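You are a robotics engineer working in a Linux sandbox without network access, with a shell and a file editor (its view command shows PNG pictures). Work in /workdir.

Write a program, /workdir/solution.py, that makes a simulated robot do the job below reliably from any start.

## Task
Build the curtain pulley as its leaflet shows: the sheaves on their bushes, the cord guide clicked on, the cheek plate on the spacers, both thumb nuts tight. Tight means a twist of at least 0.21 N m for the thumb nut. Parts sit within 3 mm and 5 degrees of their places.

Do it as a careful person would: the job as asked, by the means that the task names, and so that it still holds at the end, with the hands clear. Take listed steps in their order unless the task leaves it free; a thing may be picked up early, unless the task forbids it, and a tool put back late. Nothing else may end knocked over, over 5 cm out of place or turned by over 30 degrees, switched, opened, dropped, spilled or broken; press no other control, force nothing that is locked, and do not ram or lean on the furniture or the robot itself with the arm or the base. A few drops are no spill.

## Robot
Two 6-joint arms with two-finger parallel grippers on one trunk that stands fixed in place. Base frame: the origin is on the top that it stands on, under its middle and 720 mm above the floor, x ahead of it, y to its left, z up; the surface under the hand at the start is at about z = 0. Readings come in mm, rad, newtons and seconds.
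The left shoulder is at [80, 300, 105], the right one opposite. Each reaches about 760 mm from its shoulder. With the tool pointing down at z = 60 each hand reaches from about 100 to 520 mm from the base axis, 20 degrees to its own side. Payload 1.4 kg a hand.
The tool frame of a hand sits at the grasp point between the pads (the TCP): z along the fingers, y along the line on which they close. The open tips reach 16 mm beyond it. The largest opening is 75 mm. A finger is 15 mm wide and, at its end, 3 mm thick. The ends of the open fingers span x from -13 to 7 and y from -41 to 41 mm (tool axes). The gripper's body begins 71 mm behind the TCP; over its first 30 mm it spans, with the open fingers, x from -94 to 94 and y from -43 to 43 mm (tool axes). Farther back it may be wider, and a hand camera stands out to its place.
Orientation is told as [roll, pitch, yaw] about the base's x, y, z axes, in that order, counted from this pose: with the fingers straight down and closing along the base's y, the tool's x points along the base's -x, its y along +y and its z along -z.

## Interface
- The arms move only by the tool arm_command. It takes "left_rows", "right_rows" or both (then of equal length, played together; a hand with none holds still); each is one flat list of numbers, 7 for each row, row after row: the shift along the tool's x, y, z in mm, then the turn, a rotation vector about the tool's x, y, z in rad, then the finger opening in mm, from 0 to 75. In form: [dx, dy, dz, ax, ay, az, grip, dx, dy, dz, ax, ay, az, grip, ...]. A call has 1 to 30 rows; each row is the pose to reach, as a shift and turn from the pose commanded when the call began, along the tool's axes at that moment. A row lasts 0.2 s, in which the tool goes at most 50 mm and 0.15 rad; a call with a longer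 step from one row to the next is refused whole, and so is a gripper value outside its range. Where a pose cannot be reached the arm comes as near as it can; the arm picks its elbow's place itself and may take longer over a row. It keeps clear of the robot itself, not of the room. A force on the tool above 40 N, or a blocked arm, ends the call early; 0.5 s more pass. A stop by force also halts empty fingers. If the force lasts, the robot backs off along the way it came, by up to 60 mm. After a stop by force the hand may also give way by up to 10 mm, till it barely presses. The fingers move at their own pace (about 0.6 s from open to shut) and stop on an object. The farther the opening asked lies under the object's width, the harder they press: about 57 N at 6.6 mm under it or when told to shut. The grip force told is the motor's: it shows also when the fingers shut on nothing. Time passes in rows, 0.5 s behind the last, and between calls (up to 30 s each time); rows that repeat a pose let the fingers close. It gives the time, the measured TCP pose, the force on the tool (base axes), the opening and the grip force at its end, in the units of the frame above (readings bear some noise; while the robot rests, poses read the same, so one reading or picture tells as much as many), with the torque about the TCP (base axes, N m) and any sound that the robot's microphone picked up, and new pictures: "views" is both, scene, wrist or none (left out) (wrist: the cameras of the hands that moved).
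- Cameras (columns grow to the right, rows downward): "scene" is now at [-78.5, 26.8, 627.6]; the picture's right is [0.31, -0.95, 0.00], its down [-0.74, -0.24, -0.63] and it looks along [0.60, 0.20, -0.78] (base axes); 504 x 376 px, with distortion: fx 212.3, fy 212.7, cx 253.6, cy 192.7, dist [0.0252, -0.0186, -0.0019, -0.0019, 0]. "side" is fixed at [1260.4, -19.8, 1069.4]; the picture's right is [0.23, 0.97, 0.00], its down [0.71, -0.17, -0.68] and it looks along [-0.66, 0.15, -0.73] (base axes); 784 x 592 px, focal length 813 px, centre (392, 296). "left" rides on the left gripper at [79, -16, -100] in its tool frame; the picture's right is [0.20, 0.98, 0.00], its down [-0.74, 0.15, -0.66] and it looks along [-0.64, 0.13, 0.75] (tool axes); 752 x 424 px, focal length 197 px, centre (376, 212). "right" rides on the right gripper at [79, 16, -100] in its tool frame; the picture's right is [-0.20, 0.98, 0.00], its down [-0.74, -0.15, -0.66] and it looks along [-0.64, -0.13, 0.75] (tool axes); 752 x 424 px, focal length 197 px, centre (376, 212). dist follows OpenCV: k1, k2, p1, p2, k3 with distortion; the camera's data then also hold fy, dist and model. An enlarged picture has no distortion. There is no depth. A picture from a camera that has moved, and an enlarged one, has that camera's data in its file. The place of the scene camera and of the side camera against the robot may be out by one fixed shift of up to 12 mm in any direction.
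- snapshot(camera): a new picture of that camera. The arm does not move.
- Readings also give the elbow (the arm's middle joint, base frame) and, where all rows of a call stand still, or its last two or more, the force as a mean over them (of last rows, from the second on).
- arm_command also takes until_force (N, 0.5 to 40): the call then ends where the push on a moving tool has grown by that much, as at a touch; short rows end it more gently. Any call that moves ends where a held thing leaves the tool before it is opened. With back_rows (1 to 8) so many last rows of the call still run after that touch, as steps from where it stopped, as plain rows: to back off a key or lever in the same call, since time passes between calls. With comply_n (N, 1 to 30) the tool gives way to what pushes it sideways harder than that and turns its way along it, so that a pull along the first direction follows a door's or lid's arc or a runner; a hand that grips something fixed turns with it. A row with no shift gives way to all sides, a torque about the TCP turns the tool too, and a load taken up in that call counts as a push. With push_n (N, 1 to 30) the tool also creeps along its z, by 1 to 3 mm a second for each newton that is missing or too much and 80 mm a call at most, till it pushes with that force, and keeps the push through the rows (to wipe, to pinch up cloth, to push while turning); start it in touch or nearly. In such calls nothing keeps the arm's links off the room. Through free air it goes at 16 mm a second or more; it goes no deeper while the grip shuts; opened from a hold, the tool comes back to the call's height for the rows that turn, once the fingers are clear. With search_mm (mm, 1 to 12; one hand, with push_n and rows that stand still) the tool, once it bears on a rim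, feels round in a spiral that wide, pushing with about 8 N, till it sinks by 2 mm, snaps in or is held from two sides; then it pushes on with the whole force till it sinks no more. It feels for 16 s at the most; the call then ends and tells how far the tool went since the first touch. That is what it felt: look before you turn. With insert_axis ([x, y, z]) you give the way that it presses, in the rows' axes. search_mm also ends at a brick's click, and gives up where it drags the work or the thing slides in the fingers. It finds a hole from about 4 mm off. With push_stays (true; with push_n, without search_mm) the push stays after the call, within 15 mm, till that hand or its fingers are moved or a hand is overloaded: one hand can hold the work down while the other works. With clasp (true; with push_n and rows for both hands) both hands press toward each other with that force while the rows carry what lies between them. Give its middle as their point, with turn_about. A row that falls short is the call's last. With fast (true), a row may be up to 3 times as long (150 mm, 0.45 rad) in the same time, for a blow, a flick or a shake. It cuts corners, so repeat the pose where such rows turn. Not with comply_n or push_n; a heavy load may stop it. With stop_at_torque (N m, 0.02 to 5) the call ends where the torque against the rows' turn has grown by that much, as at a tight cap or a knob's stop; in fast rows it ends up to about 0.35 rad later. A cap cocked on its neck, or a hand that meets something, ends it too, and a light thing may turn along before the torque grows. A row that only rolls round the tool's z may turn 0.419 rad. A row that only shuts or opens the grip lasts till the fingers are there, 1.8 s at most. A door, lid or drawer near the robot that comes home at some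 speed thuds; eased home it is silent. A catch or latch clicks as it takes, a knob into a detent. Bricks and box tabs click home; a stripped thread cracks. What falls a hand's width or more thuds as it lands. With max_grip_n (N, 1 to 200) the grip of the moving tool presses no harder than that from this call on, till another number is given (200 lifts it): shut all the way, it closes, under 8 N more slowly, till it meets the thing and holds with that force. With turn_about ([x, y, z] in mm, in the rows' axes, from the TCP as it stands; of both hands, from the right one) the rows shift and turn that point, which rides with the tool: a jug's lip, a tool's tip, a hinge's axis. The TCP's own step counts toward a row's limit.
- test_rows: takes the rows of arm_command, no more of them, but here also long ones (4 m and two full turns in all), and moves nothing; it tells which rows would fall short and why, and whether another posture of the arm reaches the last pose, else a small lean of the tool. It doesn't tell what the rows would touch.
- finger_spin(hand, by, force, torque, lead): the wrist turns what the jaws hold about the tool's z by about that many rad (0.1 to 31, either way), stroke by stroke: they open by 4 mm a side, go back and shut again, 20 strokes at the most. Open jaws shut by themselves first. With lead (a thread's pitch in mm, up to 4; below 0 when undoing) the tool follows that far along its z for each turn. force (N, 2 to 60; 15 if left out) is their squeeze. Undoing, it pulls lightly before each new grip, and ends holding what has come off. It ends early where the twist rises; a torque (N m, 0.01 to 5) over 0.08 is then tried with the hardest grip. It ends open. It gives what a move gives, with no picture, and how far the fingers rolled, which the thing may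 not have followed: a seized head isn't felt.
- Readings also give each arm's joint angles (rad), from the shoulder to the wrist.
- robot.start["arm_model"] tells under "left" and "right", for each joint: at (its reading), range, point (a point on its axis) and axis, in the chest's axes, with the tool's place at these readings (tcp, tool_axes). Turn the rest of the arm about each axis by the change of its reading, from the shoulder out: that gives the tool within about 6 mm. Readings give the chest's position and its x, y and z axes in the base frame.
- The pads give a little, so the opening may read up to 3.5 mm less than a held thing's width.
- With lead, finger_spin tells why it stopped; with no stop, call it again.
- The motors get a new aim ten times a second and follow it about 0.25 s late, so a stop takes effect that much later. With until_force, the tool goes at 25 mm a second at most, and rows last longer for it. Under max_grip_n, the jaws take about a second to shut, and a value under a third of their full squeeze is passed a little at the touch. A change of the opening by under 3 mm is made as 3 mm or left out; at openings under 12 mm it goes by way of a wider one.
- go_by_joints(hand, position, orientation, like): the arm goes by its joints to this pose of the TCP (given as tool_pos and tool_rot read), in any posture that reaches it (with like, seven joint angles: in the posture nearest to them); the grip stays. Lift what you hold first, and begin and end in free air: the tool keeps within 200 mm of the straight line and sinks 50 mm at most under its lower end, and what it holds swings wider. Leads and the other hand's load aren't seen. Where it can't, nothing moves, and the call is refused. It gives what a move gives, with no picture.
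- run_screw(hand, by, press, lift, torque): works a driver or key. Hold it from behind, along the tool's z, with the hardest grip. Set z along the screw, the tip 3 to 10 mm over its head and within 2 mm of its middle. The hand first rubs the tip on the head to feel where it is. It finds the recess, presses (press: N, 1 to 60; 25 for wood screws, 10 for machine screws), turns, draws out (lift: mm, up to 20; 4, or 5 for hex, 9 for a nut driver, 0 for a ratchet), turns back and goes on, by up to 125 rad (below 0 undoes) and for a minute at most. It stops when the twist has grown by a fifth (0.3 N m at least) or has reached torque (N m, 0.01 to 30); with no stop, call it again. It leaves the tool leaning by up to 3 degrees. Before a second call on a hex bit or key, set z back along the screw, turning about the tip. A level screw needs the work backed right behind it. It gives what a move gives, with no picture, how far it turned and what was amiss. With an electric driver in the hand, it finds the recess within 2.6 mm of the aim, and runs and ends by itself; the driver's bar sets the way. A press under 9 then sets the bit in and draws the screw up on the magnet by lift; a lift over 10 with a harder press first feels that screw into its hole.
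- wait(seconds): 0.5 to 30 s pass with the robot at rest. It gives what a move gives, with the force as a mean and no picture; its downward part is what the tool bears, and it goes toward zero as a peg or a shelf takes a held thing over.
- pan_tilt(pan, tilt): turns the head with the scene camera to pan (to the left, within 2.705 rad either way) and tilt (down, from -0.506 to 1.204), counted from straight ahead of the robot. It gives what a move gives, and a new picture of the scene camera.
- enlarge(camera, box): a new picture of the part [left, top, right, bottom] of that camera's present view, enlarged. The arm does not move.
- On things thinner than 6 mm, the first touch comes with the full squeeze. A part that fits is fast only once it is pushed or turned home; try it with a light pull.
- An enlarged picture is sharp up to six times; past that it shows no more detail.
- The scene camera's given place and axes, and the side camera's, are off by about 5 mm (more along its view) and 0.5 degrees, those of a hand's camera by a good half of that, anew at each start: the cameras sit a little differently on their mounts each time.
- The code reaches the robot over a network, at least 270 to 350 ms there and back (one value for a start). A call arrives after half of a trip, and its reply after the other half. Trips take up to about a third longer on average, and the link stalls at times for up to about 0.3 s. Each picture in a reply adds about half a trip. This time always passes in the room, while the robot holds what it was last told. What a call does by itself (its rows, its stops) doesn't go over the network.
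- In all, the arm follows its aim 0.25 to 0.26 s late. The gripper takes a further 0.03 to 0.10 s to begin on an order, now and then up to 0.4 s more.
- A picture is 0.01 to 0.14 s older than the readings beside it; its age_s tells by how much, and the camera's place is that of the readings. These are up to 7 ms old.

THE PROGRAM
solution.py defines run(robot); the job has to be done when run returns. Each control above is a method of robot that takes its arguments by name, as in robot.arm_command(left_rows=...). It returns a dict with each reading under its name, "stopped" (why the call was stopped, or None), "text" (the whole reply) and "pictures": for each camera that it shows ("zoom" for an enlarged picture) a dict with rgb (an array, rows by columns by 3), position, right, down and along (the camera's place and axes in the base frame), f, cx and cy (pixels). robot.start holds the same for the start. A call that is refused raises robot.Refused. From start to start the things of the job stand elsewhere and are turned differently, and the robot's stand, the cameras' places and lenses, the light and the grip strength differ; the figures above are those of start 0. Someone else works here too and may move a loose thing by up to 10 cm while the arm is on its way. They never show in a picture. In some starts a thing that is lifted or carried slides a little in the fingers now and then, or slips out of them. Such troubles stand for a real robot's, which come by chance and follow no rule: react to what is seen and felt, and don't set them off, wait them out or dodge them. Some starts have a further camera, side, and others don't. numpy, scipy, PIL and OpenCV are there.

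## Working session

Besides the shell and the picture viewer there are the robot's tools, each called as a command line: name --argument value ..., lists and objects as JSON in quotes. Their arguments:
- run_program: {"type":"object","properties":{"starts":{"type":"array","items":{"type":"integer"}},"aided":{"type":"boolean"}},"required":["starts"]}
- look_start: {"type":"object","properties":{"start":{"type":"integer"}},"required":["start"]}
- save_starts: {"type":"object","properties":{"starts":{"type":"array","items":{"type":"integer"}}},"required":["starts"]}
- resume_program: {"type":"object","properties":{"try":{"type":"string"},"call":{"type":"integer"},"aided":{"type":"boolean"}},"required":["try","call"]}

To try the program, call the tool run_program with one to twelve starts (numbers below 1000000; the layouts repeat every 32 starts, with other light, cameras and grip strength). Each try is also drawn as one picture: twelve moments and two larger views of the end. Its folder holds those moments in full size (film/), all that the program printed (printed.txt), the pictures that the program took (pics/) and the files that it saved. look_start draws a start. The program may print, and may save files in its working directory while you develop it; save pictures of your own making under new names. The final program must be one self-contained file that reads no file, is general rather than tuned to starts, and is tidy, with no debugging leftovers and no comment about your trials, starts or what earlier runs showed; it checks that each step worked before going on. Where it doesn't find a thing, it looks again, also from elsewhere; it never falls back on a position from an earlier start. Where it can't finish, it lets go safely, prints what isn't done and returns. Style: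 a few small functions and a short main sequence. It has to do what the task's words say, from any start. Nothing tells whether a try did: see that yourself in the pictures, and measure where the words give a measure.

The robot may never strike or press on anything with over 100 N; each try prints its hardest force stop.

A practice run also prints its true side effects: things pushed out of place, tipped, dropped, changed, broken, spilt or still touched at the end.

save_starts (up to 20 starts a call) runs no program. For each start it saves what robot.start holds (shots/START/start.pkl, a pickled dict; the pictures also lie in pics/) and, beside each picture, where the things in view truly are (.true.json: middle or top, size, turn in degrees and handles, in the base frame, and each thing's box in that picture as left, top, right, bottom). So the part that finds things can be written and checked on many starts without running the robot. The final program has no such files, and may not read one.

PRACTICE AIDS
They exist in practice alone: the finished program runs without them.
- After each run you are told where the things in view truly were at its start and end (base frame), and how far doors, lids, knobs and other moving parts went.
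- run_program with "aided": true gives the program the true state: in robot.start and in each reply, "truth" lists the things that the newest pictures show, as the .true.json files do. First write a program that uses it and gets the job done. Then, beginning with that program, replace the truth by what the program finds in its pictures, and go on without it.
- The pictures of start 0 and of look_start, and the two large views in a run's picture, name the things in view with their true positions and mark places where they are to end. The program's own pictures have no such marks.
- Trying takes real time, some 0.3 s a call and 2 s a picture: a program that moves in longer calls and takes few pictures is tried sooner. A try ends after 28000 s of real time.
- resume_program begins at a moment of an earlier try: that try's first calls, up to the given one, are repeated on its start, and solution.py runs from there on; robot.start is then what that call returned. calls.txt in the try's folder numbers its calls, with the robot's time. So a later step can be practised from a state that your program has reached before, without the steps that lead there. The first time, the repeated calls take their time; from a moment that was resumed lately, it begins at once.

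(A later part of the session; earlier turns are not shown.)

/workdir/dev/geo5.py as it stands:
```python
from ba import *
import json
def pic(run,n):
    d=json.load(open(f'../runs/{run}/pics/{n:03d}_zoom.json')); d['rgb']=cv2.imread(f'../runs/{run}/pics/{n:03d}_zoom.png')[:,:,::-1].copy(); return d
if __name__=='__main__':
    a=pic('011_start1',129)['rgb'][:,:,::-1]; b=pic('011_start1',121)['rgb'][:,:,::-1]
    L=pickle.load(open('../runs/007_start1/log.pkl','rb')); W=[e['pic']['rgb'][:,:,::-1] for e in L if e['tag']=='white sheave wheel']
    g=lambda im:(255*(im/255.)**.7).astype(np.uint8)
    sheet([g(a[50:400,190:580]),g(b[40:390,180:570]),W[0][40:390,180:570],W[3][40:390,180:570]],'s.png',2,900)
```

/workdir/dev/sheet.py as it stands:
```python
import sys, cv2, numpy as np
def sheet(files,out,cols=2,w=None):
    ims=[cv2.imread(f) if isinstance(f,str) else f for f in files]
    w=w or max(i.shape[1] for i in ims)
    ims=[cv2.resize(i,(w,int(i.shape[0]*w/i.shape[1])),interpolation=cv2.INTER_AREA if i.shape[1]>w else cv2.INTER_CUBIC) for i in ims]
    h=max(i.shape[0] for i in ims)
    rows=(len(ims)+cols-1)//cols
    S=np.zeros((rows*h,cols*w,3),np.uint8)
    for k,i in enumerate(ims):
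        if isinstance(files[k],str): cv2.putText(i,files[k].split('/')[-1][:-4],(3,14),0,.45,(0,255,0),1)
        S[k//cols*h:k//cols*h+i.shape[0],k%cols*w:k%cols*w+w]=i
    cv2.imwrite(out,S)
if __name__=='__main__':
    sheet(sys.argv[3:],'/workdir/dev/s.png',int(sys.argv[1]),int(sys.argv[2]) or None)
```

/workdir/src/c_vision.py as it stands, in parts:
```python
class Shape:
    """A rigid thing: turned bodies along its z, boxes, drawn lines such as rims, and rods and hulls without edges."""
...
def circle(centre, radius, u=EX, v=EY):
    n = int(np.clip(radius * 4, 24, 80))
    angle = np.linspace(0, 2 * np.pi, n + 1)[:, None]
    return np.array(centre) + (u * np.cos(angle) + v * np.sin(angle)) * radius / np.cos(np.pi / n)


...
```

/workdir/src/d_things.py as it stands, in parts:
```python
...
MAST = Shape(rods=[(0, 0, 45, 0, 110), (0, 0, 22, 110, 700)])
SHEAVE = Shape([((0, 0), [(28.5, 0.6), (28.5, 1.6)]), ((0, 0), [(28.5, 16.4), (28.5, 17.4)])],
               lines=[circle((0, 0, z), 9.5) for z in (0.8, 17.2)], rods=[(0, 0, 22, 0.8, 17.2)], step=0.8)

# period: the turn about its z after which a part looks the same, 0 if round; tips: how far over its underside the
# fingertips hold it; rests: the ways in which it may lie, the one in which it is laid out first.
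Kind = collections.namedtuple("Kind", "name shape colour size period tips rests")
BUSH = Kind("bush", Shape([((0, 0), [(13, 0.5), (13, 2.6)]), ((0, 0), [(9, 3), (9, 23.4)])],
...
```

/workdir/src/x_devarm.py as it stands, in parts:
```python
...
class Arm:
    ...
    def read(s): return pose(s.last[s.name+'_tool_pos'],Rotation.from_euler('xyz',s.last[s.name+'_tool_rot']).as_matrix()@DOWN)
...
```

```bash
cd /workdir && cat src/g_plan.py src/h_work.py
```

```text
TILTS = (0, 10, -10, 20, -20, 28, -28, 35, -35, 42, -42, 48, -48)


class Failure(Exception):
    """A step did not work out."""


class Thing:
    """A part that stands at stance (a place on the top and a heading) in one of its rests, or sits in a seat."""

    def __init__(self, kind, stance, rest, seat=None):
        self.kind, self.stance, self.rest, self.seat = kind, stance, rest, seat

    @property
    def T(self):
        return self.stance @ self.rest


def levelled(T):
    return yawed(heading(T), T[:3, 3] * (1, 1, 0))


def alike(kind):
    """The turns about its z that leave a part looking the same."""
    return [yawed(a) for a in np.arange(0, 2 * np.pi - 0.01, kind.period or np.pi / 12)]


def in_range(q, margin=0.03):
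    return np.all((q > LIMITS[:, 0] + margin) & (q < LIMITS[:, 1] - margin))


def clearance(arm, q, obstacles, gap, load=None):
    """How far the arm at q, and the load (a shape and its pose in the hand), stay from the top and the obstacles."""
    balls, chain = body_balls(arm.side, round(gap)), arm.chain(q)
    frames = chain[balls[:, 0].astype(int)]
    points, radii = np.einsum("nij,nj->ni", frames[:, :3, :3], balls[:, 1:4]) + frames[:, :3, 3], balls[:, 4]
    tips, outer = (radii < 4), balls[:, 0] > 2
    room = min(40, (points[:, 2] - radii + 10 * tips).min(),
               (norm(points - apply(chain[0], (0, 0, 70))) - radii - 75)[outer].min())
    if load:
        carried = apply(chain[-1] @ load[1], load[0].points[::len(load[0].points) // 40])
        points, radii = np.vstack([points, carried]), np.r_[radii, np.zeros(len(carried))]
        room = min(room, carried[:, 2].min())
    for shape, T in obstacles:
        local = apply(inv(T), points)
        if (norm(local) - radii).min() < shape.radius + room:
            room = min(room, (shape.distance(local) - radii).min())
    return room


def route(arm, goal, obstacles):
    """Joint angles that lead round the obstacles to a goal, with more room the farther the hand is from both ends."""
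    start, rng = arm.angles(), np.random.default_rng(0)
    ends = [(q, clearance(arm, q, obstacles, arm.gap, arm.load) - 1) for q in (start, goal)]

    def between(a, b, step):
        return np.linspace(a, b, int(np.abs(b - a).max() / step) + 2)[1:]

    def free(a, b):
        return all(in_range(q, -0.03) and clearance(arm, q, obstacles, arm.gap, arm.load)
                   >= min(25, *(room + 50 * np.abs(q - end).max() for end, room in ends))
                   for q in rng.permutation(between(a, b, 0.035)))

    def raised(q, by):
        return q - np.array([0, 0.4, 0.7, -0.3, 0, 0]) * by

    trees = [[[q]] + [[q, raised(q, by)] for by in (0.15, 0.3, 0.6) if free(q, raised(q, by))] for q in (start, goal)]
    pairs = sorted(itertools.product(*trees), key=lambda pair: len(pair[0]) + len(pair[1]))
    for attempt in range(1500):
        for out, back in pairs:
            if free(out[-1], back[-1]):
                path = out + back[::-1]
                return [q for a, b in zip(path, path[1:]) for q in between(a, b, 0.09)]
        aim = np.clip(start + (goal - start) * rng.random() + rng.normal(0, 0.5, 6), *LIMITS.T)
        grown, other = trees[attempt % 2], trees[1 - attempt % 2]
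        near = min(grown, key=lambda branch: norm(branch[-1] - aim))
        new, pairs = near + [near[-1] + (aim - near[-1]) * min(1, 0.6 / norm(aim - near[-1]))], []
        if free(near[-1], new[-1]):
            grown.append(new)
            pairs = [(new, min(other, key=lambda branch: norm(branch[-1] - new[-1])))[::-1 if attempt % 2 else 1]]
    raise Failure("no free way for the arm")


def tool_axes(tilt, lean=0):
    """The tool closing along y, tilted about that line with its fingers toward x, and leaning out of it (degrees)."""
    return turn(-EY * np.radians(tilt)) @ turn(EX * np.radians(lean)) @ DOWN


def width_of(kind, rest):
    return kind.size[1] if abs(rest[1, 1]) > 0.7 else kind.size[2]


def holds(thing):
    """The ways to hold a thing: a cost, and the thing's pose in the hand."""
    kind, rest = thing.kind, thing.rest
    middle, floor = apply(rest, (0, 0, kind.size[2] / 2)), apply(rest, kind.shape.points)[:, 2].min()
    upright = rest[2, 2] > 0.99
    tips = max(floor + kind.tips, 1.5) if upright else 3
    for tilt, half_turn in itertools.product(TILTS, (0,) if upright else (0, np.pi)):
        axes = turn(EZ * half_turn) @ tool_axes(tilt)
        lowest = (np.array([(5.2, 0, 15.4), (-7.7, 0, 14.2)]) @ axes[2]).min()
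        place = middle - axes @ (-2, 0, 7)
        place[2] = tips - lowest
        yield abs(tilt) / 5, inv(pose(place, axes)) @ rest


def best_pose(arm, poses, obstacles, gap, lift):
    """The cheapest of the tool poses that the arm can come down to from lift above: its cost and the pose."""
    options = []
    for T in poses:
        ends = [arm.solve(shifted(T, EZ * z)) for z in (0, lift)]
        if all(in_range(q) for q in ends):
            slack = min(min((q - LIMITS[:, 0]).min(), (LIMITS[:, 1] - q).min()) for q in ends)
            options.append((20 * max(0.2 - slack, 0) + abs(ends[0][5]) * 0.5, T, ends))
    best = (np.inf, None)
    for cost, T, ends in sorted(options, key=lambda option: option[0]):
        if cost < best[0]:
            room = min(clearance(arm, q, obstacles, gap) for q in ends)
            cost += 30 / (room + 1) - 30 / 11 if room < 10 else 0
            best = (cost, T) if room > 0.5 and cost < best[0] else best
    return best


PARKED = np.array([1.9, 0.25, 1.45, 1.4, 0, 0])
HOVER = 35.0


class Bench:
    """The arms and all that is known of the things round them."""

    def __init__(self, robot):
        self.robot, self.arms = robot, [Arm(robot, name) for name in ("left", "right")]
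        self.frame, self.fixtures, self.things = None, [(MAST, np.eye(4))], []

    def parts(self, *without):
        return [(t.kind.shape, t.T) for t in self.things if t not in without]

    def obstacles(self, *without):
        return self.fixtures + [(FRAME, self.frame)] + self.parts(*without)

    def park(self, arm):
        goal = PARKED * (arm.side, 1, 1, 1, 1, 1)
        if np.abs(arm.angles() - goal).max() > 0.15:
            arm.follow(route(arm, goal, self.obstacles()))

    def travel(self, arm, T, *without):
        for other in self.arms:
            if other is not arm:
                self.park(other)
        stopped = arm.follow(route(arm, arm.solve(T), self.obstacles(*without)))
        if stopped:
            raise Failure(f"the {arm.name} arm was stopped: {stopped}")


def frame_viewpoints(bench, arm, count):
    """Tool poses, far apart and in a short round, from which the hand's camera sees most of the frame."""
    rng, options, lens = np.random.default_rng(1), [], copy.copy(arm.lens)
    for _ in range(3000):
        place = bench.frame[:3, 3] + rng.uniform((-160, -200, 125), (120, 200, 190))
        T = pose(place, turn(EZ * rng.uniform(-np.pi, np.pi)) @ tool_axes(*rng.uniform((-15, -25), (40, 25))))
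        lens.camera, q = T @ arm.mount, arm.solve(T)
        off = np.abs(lens.project(bench.frame[:3, 3]) - lens.centre + (0, 45))
        if in_range(q, 0.1) and np.all(off < (70, 45)) and clearance(arm, q, bench.obstacles(), OPEN) > 35:
            options.append((q, T))
    chosen = [min(options, key=lambda option: norm(option[1][:2, 3] - bench.frame[:2, 3]))]
    while len(chosen) < count:
        chosen.append(max(options, key=lambda option: min(norm((option[0] - q) * (2, 1, 1, 1, 1, 0.5)) for q, _ in chosen)))
    return [T for _, T in chosen[:1] + sorted(chosen[1:], key=lambda option: option[0][5])]


def fit_errors(arm, sightings):
    """The arm's errors that best explain where the tool truly was at some joint angles."""
    spread = np.repeat([0.04, 0.04, 12, 0.015, 0.7, 0.004], 3)

    def misfit(x):
        gaps = [inv(T) @ arm.chain(q, x * spread)[-1] for q, T in sightings]
        return np.concatenate([np.r_[D[:3, 3] / 0.5, turn_of(D) / 0.002] for D in gaps] + [x])

    return least_squares(misfit, arm.errors / spread, loss="soft_l1", f_scale=2).x * spread


def tune(bench, arm):
    """Learn where the camera sits from a look at the fingers, and the arm's errors from looks at the frame."""
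    arm.grip(OPEN)
    looks, mounts, sightings, rng = [], [], [], np.random.default_rng(2)
    for T in frame_viewpoints(bench, arm, 6):
        bench.travel(arm, T)
        shape, tool = arm.hand()
        if len(mounts) < 2:
            view = arm.look(apply(tool, (0, 0, -5)), 58)
            seen, score, _ = best_fit(view, shape, [tool], 12, [5, 5, 5, 0.003, 0.003, 0.003], level=False)
            mounts.append((score, inv(seen) @ view.camera))
            arm.mount = max(mounts, key=lambda mount: mount[0])[1]
        looks.append((arm.angles(), arm.look(bench.frame[:3, 3], 135)))
        sightings = []
        for q, view in looks:
            tool = arm.chain(q)[-1]
            view.camera = tool @ arm.mount
            others = [(shape, tool)] + bench.parts()
            F, score, _ = refine([view], FRAME, bench.frame, LOOSE, others, 6)
            if score < 0.8:
                guesses = [bench.frame @ pose(axes=turn(v)) for v in rng.normal(0, 0.04, (40, 3))]
                F, score, _ = best_fit(view, FRAME, guesses, 70, LOOSE, others, level=False, reach=8, keep=6)
            if score > 0.78:
                sightings.append((q, bench.frame @ inv(F) @ tool))
        arm.errors = fit_errors(arm, sightings)
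    if len(sightings) < 4:
        raise Failure(f"the {arm.name} hand's camera did not make out the frame")
    arm.tuned = True


def stances(thing):
    """The stances in which the thing looks just as it does."""
    if abs(thing.rest[2, 2]) > 0.99:
        return [thing.stance @ S for S in alike(thing.kind)]
    return [thing.stance]


def plan_carry(bench, thing, goals, lift):
    """The cheapest way to carry a thing to one of some poses: its cost, the arm, the hold and both tool poses."""
    obstacles, width = bench.obstacles(thing), width_of(thing.kind, thing.rest)
    best = (np.inf, None, None, None, None)
    for (cost, hold), arm in itertools.product(holds(thing), bench.arms):
        if cost < best[0]:
            fetch, start = best_pose(arm, [S @ thing.rest @ inv(hold) for S in stances(thing)], obstacles, min(width + 18, OPEN), HOVER)
            if cost + fetch < best[0]:
                bring, end = best_pose(arm, [T @ inv(hold) for T in goals], obstacles, width + 8, lift)
                best = min(best, (cost + fetch + bring, arm, hold, start, end), key=lambda plan: plan[0])
    return best


def pick(bench, arm, thing, hold, start):
    """Look at a thing from close by, grip it and lift it."""
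    kind, width = thing.kind, width_of(thing.kind, thing.rest)
    arm.grip(width + 18)
    bench.travel(arm, shifted(start, EZ * HOVER))
    guess = start @ hold
    view = arm.look(apply(guess, (0, 0, kind.size[2] / 2)), kind.size[0] * 0.45 + 14)
    guesses = [guess @ inv(thing.rest) @ yawed(a) @ thing.rest for a in (np.linspace(-0.5, 0.5, 9) if kind is NUT else [0])]
    spread = np.r_[4, 4, 4, np.maximum(np.abs(thing.rest[2, :3]) * 0.1 * bool(kind.period), 0.008)]
    T, score, _ = best_fit(view, kind.shape, guesses, 14, spread, [arm.hand()] + bench.obstacles(thing), level=False)
    if score < 0.6:
        raise Failure(f"the {kind.name} is not where it was")
    thing.stance = levelled(T @ inv(thing.rest))
    target = shifted(thing.T, EZ * (T[2, 3] - thing.T[2, 3])) @ inv(hold)
    for height, within in ((22, 1.5), (8, None), (0, 1.0)):
        arm.move(shifted(target, EZ * height), within)
    arm.grip(0)
    gripped = inv(arm.tool()) @ target @ hold
    arm.load = (kind.shape, shifted(gripped, -EY * apply(gripped, (0, 0, kind.size[2] / 2))[1]))
    arm.move(shifted(target, EZ * HOVER))
    if abs(arm.value("finger_gap") - width + 1) > 4:
        raise Failure(f"the {kind.name} is not in the hand")


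def sight(bench, arm, thing, seat):
    """Measure the held part's pose in the hand, and the frame's pose."""
    kind, hand = thing.kind, arm.hand()
    held = hand[1] @ arm.load[1]
    views = [arm.look(apply(held, (0, 0, 0)), kind.size[0] * 0.35 + 20), arm.look(apply(bench.frame, seat.place), 80)]
    behind = [(FRAME, bench.frame)] + bench.parts(thing)
    held, score, _ = refine(views[:1], kind.shape, held, [3, 0.7, 3, 0.01, 0.05, 0.01], [hand] + behind, 2.5)
    if score < 0.55:
        raise Failure(f"the {kind.name} is not seen in the hand")
    arm.load = (kind.shape, inv(hand[1]) @ held)
    frame, score, _ = refine(views, FRAME, bench.frame, [4, 4, 4, 0.02, 0.02, 0.02], [hand, (kind.shape, held)] + behind[1:], 3)
    if score < 0.55:
        raise Failure("the frame is not where it was")
    return frame


def press(arm, T, force):
    """Go down to a pose, and where the tool is held up, push with up to that force. Returns how far it falls short."""
    free, wound = arm.value("contact_force")[2], 0.0
    while True:
        before = arm.tool()
        step = min(before[2, 3] - T[2, 3] + 1.5, 8)
        arm.move(shifted(before, -EZ * step), pace=0.1)
        short = arm.tool()[2, 3] - T[2, 3]
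        wound += step - (before[2, 3] - arm.tool()[2, 3])
        if short < 0.5 or arm.value("contact_force")[2] - free > force or wound > 2.2 * force:
            break
    if wound > 4:
        arm.move(shifted(arm.tool(), EZ * (wound - 2)))
    return short


def insert(bench, arm, thing, seat, end):
    """Line the held part up over its pins by sight, and slide it down them."""
    local = inv(bench.frame) @ end @ arm.load[1]
    local = yawed(heading(local) if not thing.kind.period else np.round(heading(local) / thing.kind.period) * thing.kind.period, seat.place)
    drop = seat.entry - seat.place[2]
    bench.travel(arm, bench.frame @ shifted(local, EZ * (drop + 16)) @ inv(arm.load[1]), thing)
    for attempt in range(3):
        for height in (8, 3):
            goal = sight(bench, arm, thing, seat) @ local @ inv(arm.load[1])
            arm.move(shifted(goal, EZ * (drop + height)), 0.5)
        if press(arm, shifted(goal, EZ * (drop - 6)), 6) < 2.5:
            return goal
        arm.move(shifted(goal, EZ * (drop + 12)), 2)
    raise Failure(f"the {thing.kind.name} did not go on")


def let_go(arm, lift):
    arm.grip(arm.value("finger_gap") + 10)
    arm.load = None
    arm.move(shifted(arm.tool(), EZ * lift), 4)
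```

```bash
cd /workdir && cat src/x_log.py src/x_main1.py src/x_survey.py dev/env.py dev/mk.sh
```

```text
# ---- development only ----
import pickle, time, os, sys, traceback
np.set_printoptions(precision=2, suppress=True, linewidth=220)
LOG, FITS, SHOT = [], [], [0]
NAMES = {id(k.shape): k.name for k in (BUSH, RED, SPACER, GUIDE, PLATE, NUT)}; NAMES[id(FRAME)] = 'frame'; NAMES[id(LEAFLET)] = 'leaflet'
TRUE = {'bronze bush':BUSH,'red sheave wheel':RED,'white sheave wheel':WHITE,'spacer sleeve':SPACER,'cord guide':GUIDE,'cheek plate':PLATE,'thumb nut':NUT}
CLOCK = [0]
TRACE = open('trace.txt', 'w')
def say(*a): print('%6.1f' % CLOCK[0], *a, flush=True, file=TRACE)
def vec(D): return np.r_[D[:3, 3], np.degrees(turn_of(D))]
def shot(view, shape, T, others, score, tag):
    im = view.rgb[:, :, ::-1].copy(); _, px, _ = view.outline(shape, T, others)
    if im.shape[1] < 376: k = 2; im = cv2.resize(im, None, fx=2, fy=2, interpolation=cv2.INTER_CUBIC)
    else: k = 1
    for u in (px + .5) * k - .5: cv2.circle(im, (int(round(u[0] * 4)), int(round(u[1] * 4))), 2, (0, 255, 0), -1, cv2.LINE_8, 2)
    SHOT[0] += 1; cv2.imwrite('f%03d_%s_%02.0f.jpg' % (SHOT[0], tag.replace(' ', ''), score * 100), im, [1, 88]); return SHOT[0]
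DEPTH = [0]
def logged(name):
    f = globals()[name]
    def g(views, shape, T, *a, **k):
        DEPTH[0] += 1
        try: r = f(views, shape, T, *a, **k)
        finally: DEPTH[0] -= 1
        if DEPTH[0] == 0:
            V = views if isinstance(views, list) else [views]; T0 = T[0] if isinstance(T, list) else T
            others = k.get('others', a[1] if name == 'refine' and len(a) > 1 else a[2] if name == 'best_fit' and len(a) > 2 else ())
            tag = NAMES.get(id(shape), 'hand'); n = [shot(v, shape, r[0], others, r[1], tag) for v in V]
            say('   fit', tag, n, '%.2f' % r[1], vec(inv(T0) @ r[0]))
        return r
    globals()[name] = g
logged('refine'); logged('best_fit')
def quiet(name):
    f = globals()[name]
    def g(*a, **k):
        DEPTH[0] += 1
        try: return f(*a, **k)
        finally: DEPTH[0] -= 1
    globals()[name] = g
def traced(name):
    f = globals()[name]
    def g(*a, **k):
        say(name, *[x.name if isinstance(x, (Arm, Kind)) else x.kind.name if isinstance(x, Thing) else (x.kind.name, x.place) if isinstance(x, Seat) else round(x, 2) if isinstance(x, (int, float)) else '' for x in a]); t = time.process_time()
        r = f(*a, **k)
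        if isinstance(r, (float, bool, np.bool_)) or time.process_time() - t > 8: say(' ', name, '->', r if isinstance(r, (float, bool, np.bool_)) else '', 'cpu %.0f' % (time.process_time() - t))
        return r
    globals()[name] = g
_move, _follow, _grip = Arm.move, Arm.follow, Arm.grip
def move(self, T, within=None, **k):
    r = _move(self, T, within, **k); D = self.tool()
    say('   move', T[:3, 3].round(1), 'off', (D[:3, 3] - T[:3, 3]).round(1), np.degrees(turn_of(D[:3, :3] @ T[:3, :3].T)).round(1), 'F', self.value('contact_force'), 'gap', self.value('finger_gap')); return r
def follow(self, *a, **k):
    r = _follow(self, *a, **k); CLOCK[0] = self.reply['clock']
    if r: say('   STOPPED', r)
    for line in self.reply['text'].split('\n'):
        if any(w in line for w in ('sound', 'heard', 'short')): say('   TEXT', line[:200])
    return r
def grip(self, gap):
    r = _grip(self, gap)
    if gap < 1: say('   grip', r, self.value('gripper_force'))
    return r
Arm.move, Arm.follow, Arm.grip = move, follow, grip
def true_bench(bench, truth):
    bench.things = []
    for t in truth:
        T = yawed(np.radians(t['yaw']), np.array(t['centre']) * (1, 1, 0))
        if t['name'] in TRUE:
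            k = TRUE[t['name']]; bench.things.append(Thing(k, T, k.rests[0] if k is not GUIDE or t['tilt'] > 45 else k.rests[1]))
        elif t['name'] == 'pulley frame': bench.frame = T @ pose((0, 1, 0))
        elif t['name'] == 'batten rest': bench.fixtures.append((REST, T))
        elif 'leaflet' in t['name']: bench.fixtures.append((LEAFLET, T @ pose((0, -96.5, 0))))
for n in ('tune','pick','insert','press','let_go'): traced(n)
def run(robot):
    bench=Bench(robot); true_bench(bench,robot.start['truth'])
    for arm in bench.arms[::-1]:
        tune(bench,arm); say(arm.errors*np.repeat([100,100,1,100,1,100],3), vec(inv(arm.told_mount)@arm.mount))
    pickle.dump([(a.errors,a.mount) for a in bench.arms],open('cal.pkl','wb'))
    for seat in STEPS[:6]:
        goals=[bench.frame@pose(seat.place)@S for S in alike(seat.kind)]
        plans=[(plan_carry(bench,t,goals,seat.entry-seat.place[2]+16),t) for t in bench.things if t.kind is seat.kind and not t.seat]
        (cost,arm,hold,start,end),thing=min(plans,key=lambda p:p[0][0]); say('plan',seat.kind.name,cost)
        if arm is None: continue
        pick(bench,arm,thing,hold,start)
        goal=insert(bench,arm,thing,seat,end)
        press(arm,goal,25); let_go(arm,55)
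        thing.seat,thing.stance,thing.rest=seat,bench.frame,pose(seat.place)

def panorama(robot, times=5.0):
    wide = robot.pan_tilt(pan=0.0, tilt=1.0)["pictures"]["scene"]
    view = View(wide)
    grid = np.stack(np.meshgrid(np.arange(-20, 821, 20), np.arange(-620, 621, 20), [10]), -1).reshape(-1, 3)
    grid = grid[np.hypot(grid[:, 0] - 60, np.abs(grid[:, 1]) - 300) < 760]
    pixels = np.clip(view.project(grid), 0, view.size - 1)
    tile = (view.size / times).astype(int)
    low = pixels.min(0).astype(int)
    cells = np.unique(((pixels - low) // (tile - 3)).astype(int), axis=0)
    tiles=[]
    for cell in cells:
        corner = np.minimum(low + cell * (tile - 3), view.size - tile)
        tiles.append(robot.enlarge(camera="scene", box=[int(a) for a in (*corner, *(corner + tile))])["pictures"]["zoom"])
    return wide,tiles
def run(robot):
    L,R=Arm(robot,'left'),Arm(robot,'right')
    for a in (L,R):
        q=joints(a.side,a.read(),-.1)
        a.by_joints(np.array([q[0],-0.3,1.9,1.45,0,0])); a.by_joints(np.array([1.7*a.side,-0.3,1.9,1.45,0,0]))
    w,t=panorama(robot); LOG.append((w,t)); save(); print(len(t))
import pickle, sys, glob, json, os
for _f in sorted(glob.glob('/workdir/src/[a-w]_*.py')): exec(compile(open(_f).read(),_f,'exec'))
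np.set_printoptions(precision=3,suppress=True,linewidth=160)
def readT(s,h): return pose(s[h+'_tool_pos'],Rotation.from_euler('xyz',s[h+'_tool_rot']).as_matrix()@DOWN)
from sheet import sheet
def draw(v,items,others=(),k=1,crop=None):
    im=cv2.resize(v.rgb[:,:,::-1].copy(),None,fx=k,fy=k,interpolation=cv2.INTER_CUBIC); allp=[]
    for sh,T in items:
        _,px,_=v.outline(sh,T,others); allp.append(px)
        for u in px: cv2.circle(im,(int(round(((u[0]+.5)*k-.5)*4)),int(round(((u[1]+.5)*k-.5)*4))),2,(0,255,0),-1,cv2.LINE_8,2)
    if crop:
        p=np.vstack(allp)*k
        if len(p):
            c=((p.min(0)+p.max(0))/2).astype(int); h=int(max(p.max(0)-p.min(0))/2*crop)+5
            im=cv2.copyMakeBorder(im,h,h,h,h,0)[c[1]:c[1]+2*h,c[0]:c[0]+2*h]
    return im
TRUE = {'bronze bush':BUSH,'red sheave wheel':RED,'white sheave wheel':WHITE,'spacer sleeve':SPACER,'cord guide':GUIDE,'cheek plate':PLATE,'thumb nut':NUT}
_s=open('/workdir/src/x_log.py').read(); exec(_s[_s.index('def true_bench'):])
class Fake:
    def __init__(s,i):
        from load import start
        s.start=start(i)
def bench_of(i):
    from load import truth
    b=Bench(Fake(i)); true_bench(b,truth(i)); return b
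#!/bin/bash
# dev/mk.sh MAIN : all modules + logging + a dev main ; dev/mk.sh : the final program
cd /workdir; M=$(ls src/[a-w]_*.py)
if [ -n "$1" ]; then cat $M src/x_log.py src/$1.py > solution.py; else cat $M > solution.py; fi
python3 -m py_compile solution.py && wc -l solution.py; rm -rf __pycache__
```

View /workdir/start0/pics/000_side.png

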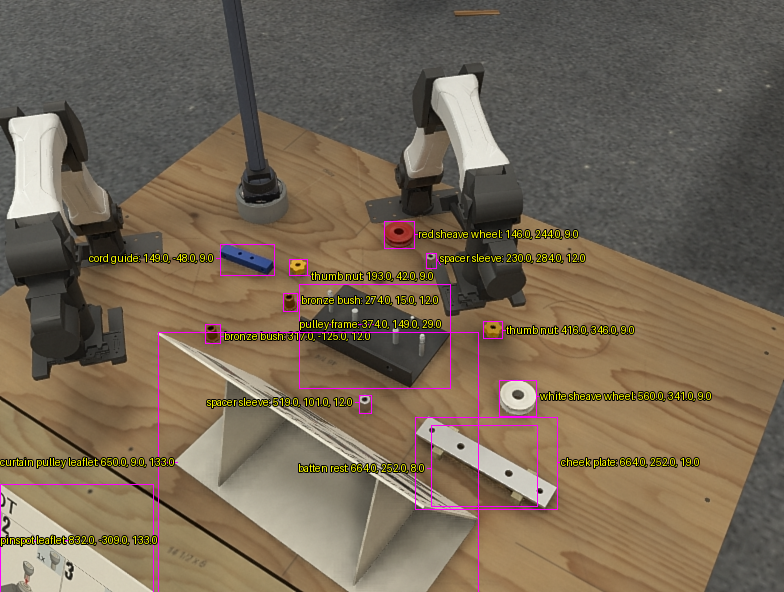

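```bash
cd /workdir && cat dev/geo6.py dev/t_plan.py dev/load.py && ls runs/011_start1 && cat runs/011_start1/trace.txt | cut -c1-170 | sed -n 1,200p | tail -110
```

```text
from geo5 import *
X=pickle.load(open('cal1.pkl','rb')); L=pickle.load(open('../runs/007_start1/log.pkl','rb'))
def cam(x,side,q,M):
    B=pose((60,300*side,0)); x=x.reshape(3,6)
    return B@pose(x[2,:3],turn(x[2,3:]/100))@inv(B)@links(side,q+x[0]/100)[-1]@M@pose(x[1,:3],turn(x[1,3:]/100))
def qm(e,v):
    side=1 if e['cam']=='left' else -1; Tr=readT(e['state'],e['cam']); return side,joints(side,Tr),inv(Tr)@v.told
def views(names,shape):
    V=[];PP=[]
    for e in L:
        if e['tag'] not in names: continue
        v=View(e['pic']); v.camera=cam(X[e['cam']],*qm(e,v)); t=e['truth']
        T=pose(t['centre'],turn(EZ*np.radians(t['yaw']))@turn(EX*np.radians(t['tilt'])))@pose((0,0,-t['size'][2]/2))
        gs=[T@yawed(a) for a in (np.arange(6)*np.pi/18 if 'nut' in e['tag'] else [0])]
        U,s,_=best_fit(v,shape,gs,8,[5,5,5,.01,.01,.1]); V.append(v);PP.append(U)
    return V,PP
if __name__=='__main__':
    make=lambda g:Shape([((0,0),[(g['r'],g['z0']),(g['r'],g['z1'])]),((0,0),[(g['r'],g['z2']),(g['r'],g['z3']),(g['rt'],18)])],lines=[circle((0,0,18),g['ho']),circle((0,0,g['zi']),g['hi'])],rods=[(0,0,22,1,17)],step=.8)
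    G=dict(r=28.5,z0=.8,z1=3.2,z2=14.8,z3=17.2,rt=27.7,ho=10.3,hi=9.5,zi=17.95)
    V,PP=views(['red sheave wheel','white sheave wheel'],make(G))
    G,PP=bundle(make,G,['z0','z1','z2','z3','rt','ho'],V,PP,[1,1,1,.005,.005,.05],reach0=.8,iters=10)
    print(np.array([U[:3,3] for U in PP]).T)
    sheet([draw(V[i],[(make(G),PP[i])],k=2.5,crop=1.1) for i in(0,3,6,9)],'s.png',2,800)
from env import *
import time
b=bench_of(1); t=time.time()
for arm in b.arms:
    V=frame_viewpoints(b,arm,6); print(np.array([arm.solve(T) for T in V]),time.time()-t)
    r=route(arm,arm.solve(V[0]),b.obstacles()); print(len(r),time.time()-t)
    r=route(arm,PARKED*(arm.side,1,1,1,1,1),b.obstacles()); print(len(r),time.time()-t)
for seat in STEPS:
    goals=[b.frame@pose(seat.place)@S for S in alike(seat.kind)]
    plans=[(plan_carry(b,t,goals,seat.entry-seat.place[2]+16),t) for t in b.things if t.kind is seat.kind and not t.seat]
    (cost,arm,hold,start,end),thing=min(plans,key=lambda p:p[0][0]); print('plan',seat.kind.name,cost,arm and (arm.name,arm.solve(start),arm.solve(end)),time.time()-t)
    thing.seat,thing.stance,thing.rest=seat,b.frame,pose(seat.place)
import pickle, json, glob, numpy as np
def start(i): return pickle.load(open(f'/workdir/shots/{i}/start.pkl','rb'))
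def truth(i):
    out={}
    for f in sorted(glob.glob(f'/workdir/shots/{i}/pics/*.true.json')):
        for t in json.load(open(f))['things']:
            out[(t['name'],tuple(t['centre']))]=t
    return sorted(out.values(),key=lambda t:t['name'])
cal.pkl
calls.txt
f001_hand_87.jpg
f002_frame_30.jpg
f003_frame_94.jpg
f004_hand_84.jpg
f005_frame_94.jpg
f006_frame_96.jpg
f007_frame_94.jpg
f008_frame_96.jpg
f009_frame_91.jpg
f010_frame_94.jpg
f011_frame_96.jpg
f012_frame_91.jpg
f013_frame_95.jpg
f014_frame_94.jpg
f015_frame_96.jpg
f016_frame_91.jpg
f017_frame_95.jpg
f018_frame_91.jpg
f019_frame_94.jpg
f020_frame_96.jpg
f021_frame_91.jpg
f022_frame_94.jpg
f023_frame_91.jpg
f024_frame_93.jpg
f025_hand_82.jpg
f026_frame_94.jpg
f027_hand_83.jpg
f028_frame_94.jpg
f029_frame_75.jpg
f030_frame_88.jpg
f031_frame_94.jpg
f032_frame_88.jpg
f033_frame_94.jpg
f034_frame_94.jpg
f035_frame_88.jpg
f036_frame_94.jpg
f037_frame_95.jpg
f038_frame_94.jpg
f039_frame_88.jpg
f040_frame_94.jpg
f041_frame_94.jpg
f042_frame_89.jpg
f043_frame_94.jpg
f044_frame_88.jpg
f045_frame_94.jpg
f046_frame_95.jpg
f047_frame_89.jpg
f048_frame_94.jpg
f049_bush_90.jpg
f050_bush_87.jpg
f051_frame_94.jpg
f052_frame_94.jpg
f053_bush_89.jpg
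f054_frame_95.jpg
f055_frame_95.jpg
f056_bush_92.jpg
f057_bush_87.jpg
f058_frame_96.jpg
f059_frame_96.jpg
f060_bush_89.jpg
f061_frame_95.jpg
f062_frame_95.jpg
f063_redsheave_63.jpg
f064_redsheave_70.jpg
f065_frame_95.jpg
f066_frame_95.jpg
f067_redsheave_69.jpg
f068_frame_97.jpg
f069_frame_97.jpg
f070_redsheave_68.jpg
f071_frame_97.jpg
f072_frame_97.jpg
f073_redsheave_68.jpg
f074_frame_96.jpg
f075_frame_96.jpg
f076_redsheave_68.jpg
f077_frame_96.jpg
f078_frame_96.jpg
f079_redsheave_69.jpg
f080_frame_96.jpg
f081_frame_96.jpg
film
film.png
pics
printed.txt
solution.pycat: runs/011_start1/trace.txt: No such file or directory
```

```bash
cd /workdir && python3 - <<'E'
import re
s=open('src/d_things.py').read()
old=s[s.index('SHEAVE = '):s.index('\n\n# period')]
new='''SHEAVE = Shape([((0, 0), [(28.5, 0.55), (28.5, 3.45)]), ((0, 0), [(28.5, 14.5), (28.5, 17.4), (27.9, 18)])],
               lines=[circle((0, 0, 18), 10.35)], rods=[(0, 0, 22, 1, 17)], step=0.8)'''
open('src/d_things.py','w').write(s.replace(old,new))
E
cd dev && python3 sheet.py 2 752 ../runs/011_start1/f063_redsheave_63.jpg ../runs/011_start1/f067_redsheave_69.jpg ../runs/011_start1/f073_redsheave_68.jpg ../runs/011_start1/f074_frame_96.jpg; tail -75 ../runs/011_start1/printed.txt | cut -c1-160
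```

```text
 157.2    fit frame [58, 59] 0.96 [-0.53 -0.14  0.67  0.01  0.06  0.14]
 162.7    move [360.9 -72.4  72.4] off [-0.4  0.4 -0.5] [-0.1  0.1 -0. ] F [0.6 0.8 0.4] gap 16.8
 162.7    fit bush [60] 0.89 [ 0.01 -0.01 -0.03 -0.02  0.02 -0.  ]
 162.7    fit frame [61, 62] 0.95 [ 0.13 -0.3   0.1  -0.07 -0.    0.11]
 168.2    move [360.8 -73.   66.9] off [ 0.4 -0.1 -0.4] [0.  0.1 0.4] F [-0.5 -0.1 -0.1] gap 16.8
 168.2 press right  6
 169.4    move [361.2 -73.1  58.5] off [0.  0.3 2.6] [ 0.2 -0.2 -0.1] F [2.4 1.6 0.3] gap 16.8
 170.7    move [361.2 -72.9  56.4] off [ 0.2 -0.2 -0. ] [-0.  -0.2 -0. ] F [-0.2  0.3  0.1] gap 16.8
 170.7   press -> -1.5157869078902522 cpu 0
 170.7 press right  25
 172.0    move [361.4 -73.1  48.4] off [-0.2  0.1  0.2] [-0.   0.1  0. ] F [-0.7 -0.2 -0.9] gap 16.8
 173.2    move [361.3 -73.   40.6] off [0.1 0.2 0.5] [ 0.  -0.1 -0. ] F [-0.8  0.1  0.9] gap 16.8
 174.5    move [361.4 -72.9  33.1] off [ 0.1  0.  -1. ] [0. 0. 0.] F [-0.3  0.1  0.3] gap 16.8
 174.5   press -> 0.16324456640900564 cpu 0
 174.5 let_go right 55
 177.2    move [361.6 -72.6  86.5] off [-0.3 -0.8 -3.5] [-0.3  0.4 -0. ] F [-1.8 -1.4 -1. ] gap 26.8
 177.2 plan red sheave 3.7352247649934305
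 177.2 pick  right red sheave  
 184.2    fit red sheave [63] 0.63 [ 2.09 -2.54  0.36  0.44 -0.11  0.  ]
 186.1    move [ 489.9 -240.6   41. ] off [-0.2 -0.9 -0.9] [-0.   0.3 -0. ] F [0.5 1.  1.3] gap 74.8
 187.1    move [ 489.9 -240.6   27. ] off [ 1.6 -0.6 -0.7] [-0.1 -0.1  0.1] F [ 4.6 -0.1  0.3] gap 74.8
 188.2    move [ 489.9 -240.6   19. ] off [ 0.3 -0.5  0.6] [ 0.  -0.1 -0.2] F [0.5 0.5 0.6] gap 74.8
 190.3    grip 56.0 52.8
 191.4    move [ 489.9 -240.6   54. ] off [-1.8 -0.1 -5.1] [-0.   0.3  0.1] F [-0.3 -0.1 -0.6] gap 56.0
 191.4 insert  right red sheave ('red sheave', (-41.0, 0, 11)) 
 194.5    fit red sheave [64] 0.70 [-0.88 -0.08  1.59 -0.46 -0.12  0.  ]
 194.5    fit frame [65, 66] 0.95 [ 0.89  0.87  0.09  0.01  0.06 -0.2 ]
 199.9    move [359.5   7.4  56.3] off [ 0.4 -0.4  0.9] [ 0.1  0.2 -0.3] F [-2.2 -3.6 -2.3] gap 56.0
 199.9    fit red sheave [67] 0.69 [ 0.03 -0.   -0.04 -0.02 -0.01  0.02]
 199.9    fit frame [68, 69] 0.97 [ 0.72  1.02  0.21  0.12  0.03 -0.17]
 204.3    move [359.6   7.6  51.4] off [-0.   0.1 -0.2] [-0.  -0.   0.1] F [ 0.1  0.2 -0.1] gap 56.0
 204.3 press right  6
 205.5    move [359.6   7.7  43.2] off [-0.3 -0.4  4.6] [ 0.2 -0.1  0. ] F [3.5 2.  2.2] gap 56.0
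 206.8    move [359.3   7.3  40.9] off [-0.3  0.2  6.4] [ 0.1 -0.2 -0. ] F [2.6 2.3 7.1] gap 56.0
 207.9    move [359.    7.5  56.4] off [-0.9 -1.1 -8.3] [-0.2  0.2  0. ] F [-2.3 -2.8 -0.5] gap 56.0
 207.9   press -> 4.920883062876072 cpu 0
 211.1    move [359.6   7.6  60.4] off [0.3 0.2 0.1] [ 0.   0.1 -0. ] F [3.2 2.9 1. ] gap 56.0
 211.1    fit red sheave [70] 0.68 [-0.02 -0.01  0.   -0.04 -0.    0.03]
 211.1    fit frame [71, 72] 0.97 [-0.04  0.67  0.52  0.12  0.13 -0.13]
 216.5    move [359.2   8.3  56.8] off [ 0.3  0.  -0.5] [ 0.2 -0.1 -0. ] F [ 2.   0.4 -0.2] gap 56.0
 216.5    fit red sheave [73] 0.68 [-0.01  0.02  0.02  0.02  0.01  0.  ]
 216.5    fit frame [74, 75] 0.96 [-0.17  0.19  0.35  0.05  0.17 -0.02]
 221.9    move [358.7   8.4  51.6] off [ 0.6 -0.5 -1.3] [-0.1  0.  -0.1] F [-0.2 -0.2 -1.1] gap 56.0
 221.9 press right  6
 223.2    move [359.3   7.9  42.3] off [-0.3  0.8  5.5] [ 0.1 -0.1  0.1] F [1.6 0.3 2.1] gap 56.0
 224.4    move [359.    8.7  41.1] off [-0.4  0.2  6.7] [ 0.4 -0.4  0.1] F [0.5 1.  4.6] gap 56.0
 225.7    move [358.6   8.9  41.1] off [-0.1 -0.1  6.5] [ 0.2 -0.2 -0. ] F [1.1 1.8 8.6] gap 56.0
 226.7    move [358.5   8.8  64.3] off [ -1.2  -1.2 -13.1] [-0.3  0.4 -0.1] F [1.3 0.1 0.1] gap 56.0
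 226.7   press -> 4.958664449532485 cpu 0
 230.0    move [358.7   8.4  60.6] off [-0.3  0.4  0.5] [ 0.1 -0.1  0.1] F [1.4 1.5 0.1] gap 56.0
 230.0    fit red sheave [76] 0.68 [-0.04 -0.01  0.01 -0.06  0.19 -0.01]
 230.0    fit frame [77, 78] 0.96 [-0.15  0.14  0.33  0.12  0.16 -0.07]
 234.4    move [358.7   8.4  56.6] off [-0.2  0.1  0. ] [0.  0.1 0.1] F [ 0.1  0.  -0.1] gap 56.0
 234.4    fit red sheave [79] 0.69 [ 0.02 -0.01 -0.02 -0.01 -0.01 -0.01]
 234.4    fit frame [80, 81] 0.96 [ 0.2   0.79  0.28  0.07  0.15 -0.11]
 239.9    move [359.4   8.   51.6] off [ 0.6 -0.3  0.7] [ 0.1 -0.   0.2] F [0.2 0.5 0. ] gap 56.0
 239.9 press right  6
 241.2    move [360.    7.8  44.3] off [0.  0.4 3.4] [ 0.1 -0.2 -0.1] F [1.4 0.2 2.8] gap 56.0
 242.6    move [360.    8.2  41.1] off [ 0.5 -0.5  6.8] [ 0.4 -0.3 -0. ] F [4.  2.5 4.8] gap 56.0
 243.9    move [360.5   7.6  41.1] off [-1.4  1.2  6.7] [ 0.3 -0.4  0.2] F [1.5 0.2 6.1] gap 56.0
 244.9    move [359.1   8.8  62.7] off [ -0.3  -0.9 -10.3] [-0.3  0.3 -0.1] F [-2.4 -3.6 -1.6] gap 56.0
 244.9   press -> 5.198802985279791 cpu 0
 248.2    move [359.4   8.   60.6] off [0.2 0.3 0.2] [-0.1  0.2 -0. ] F [3.7 4.1 0.7] gap 56.0
Traceback (most recent call last):
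  File "solution.py", line 971, in run
    goal=insert(bench,arm,thing,seat,end)
  File "solution.py", line 931, in g
    r = f(*a, **k)
  File "solution.py", line 881, in insert
    raise Failure(f"the {thing.kind.name} did not go on")
<run_path>.Failure: the red sheave did not go on
```

View /workdir/dev/s.png

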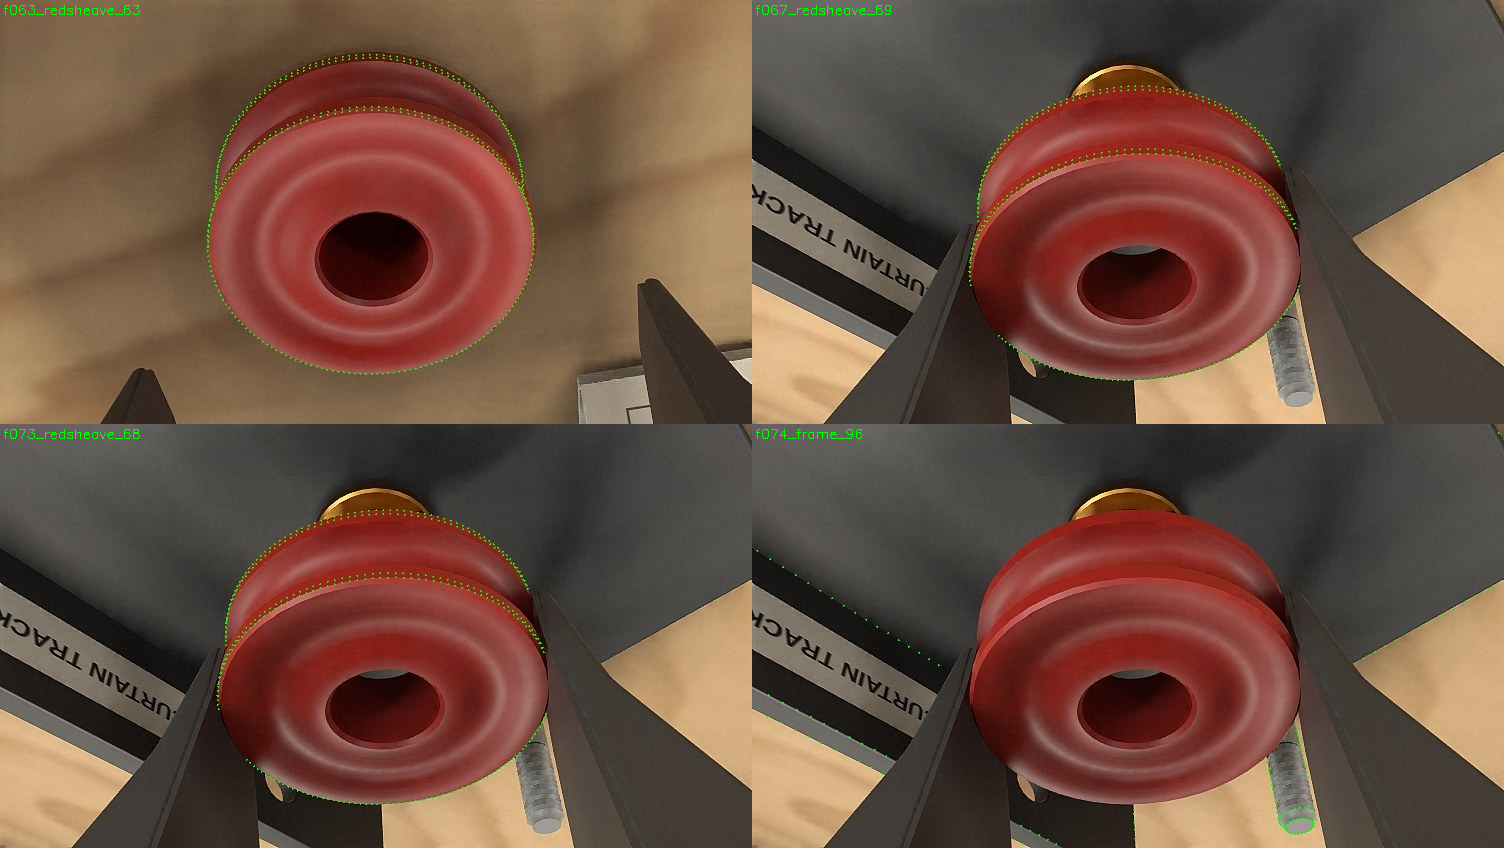

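```bash
cd /workdir && cat src/x_stiff.py && cut -c1-200 runs/012_start1/printed.txt | head -90; cat runs/011_start1/calls.txt | cut -c1-120 | sed -n '1,6p;60,110p'
```

```text
def run(robot):
    np.set_printoptions(precision=2,suppress=True,linewidth=200)
    R=Arm(robot,'left')
    r=robot.enlarge(camera='left',box=[300,130,450,280]); print(list(r.keys()),r['pictures']['zoom']['rgb'].shape,r['pictures']['zoom']['f'])
    r=robot.enlarge(camera='left',box=[340,130,410,200]); print(r['pictures']['zoom']['rgb'].shape,r['pictures']['zoom']['f'])
    def st(tag): print(tag,R.reading()[:3,3],np.degrees(turn_of(R.reading()[:3,:3]@DOWN)),R.value('contact_force'),R.value('ft_torque'),R.reply['stopped'],R.reply['clock'])
    def rel(d,**kw):
        d=R.reading()[:3,:3].T@np.array(d,float)
        R.reply=robot.arm_command(left_rows=[*map(float,d),0,0,0,0]*kw.pop('n',1),**kw)
    R.grip(0)
    for P in ((230,180,0),(400,380,0)):
        R.move(pose(np.array(P)+(0,0,80),DOWN)); st('above'); R.move(pose(np.array(P)+(0,0,35),DOWN),within=.5); st('near')
        for k in range(14): rel((0,0,-4)); st('down %d'%k)
        for k in range(6): rel((0,0,4)); st('up %d'%k)
        for k in range(4): rel((2,0,0)); st('x %d'%k)
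        R.move(pose(np.array(P)+(0,0,35),DOWN),within=.5); st('near')
        R.move(pose(np.array(P)+(0,0,0),DOWN),until_force=6); st('until6'); print(R.reply['text'][:300])
        rel((0,0,0),push_n=25,n=20); st('push25'); print(R.reply['text'][:300])
        rel((0,0,0),n=3); st('after')
        R.move(pose(np.array(P)+(0,0,80),DOWN)); st('above')
1 1.1 s arm_command
2 7.0 s arm_command
3 9.7 s arm_command
4 10.0 s enlarge
5 10.6 s enlarge
6 18.6 s arm_command
60 116.4 s arm_command
61 117.6 s arm_command
62 118.7 s arm_command
63 120.2 s arm_command
64 121.4 s arm_command
65 122.5 s arm_command
66 124.0 s arm_command
67 131.0 s arm_command
68 137.8 s arm_command
69 139.4 s arm_command
70 145.3 s arm_command
71 145.7 s enlarge
72 147.1 s arm_command
73 148.1 s arm_command
74 149.2 s arm_command
75 150.6 s arm_command
76 151.7 s arm_command
77 157.2 s arm_command
78 157.6 s enlarge
79 158.1 s enlarge
80 159.5 s arm_command
81 160.6 s arm_command
82 161.7 s arm_command
83 162.7 s arm_command
84 163.1 s enlarge
85 163.6 s enlarge
86 165.0 s arm_command
87 166.1 s arm_command
88 167.1 s arm_command
89 168.2 s arm_command
90 169.4 s arm_command
91 170.7 s arm_command
92 172.0 s arm_command
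93 173.2 s arm_command
94 174.5 s arm_command
95 175.9 s arm_command
96 177.2 s arm_command
97 178.9 s arm_command
98 184.2 s arm_command
99 184.6 s enlarge
100 186.1 s arm_command
101 187.1 s arm_command
102 188.2 s arm_command
103 190.3 s arm_command
104 191.4 s arm_command
105 194.5 s arm_command
106 194.8 s enlarge
107 195.3 s enlarge
108 196.7 s arm_command
109 197.8 s arm_command
110 198.8 s arm_command
```

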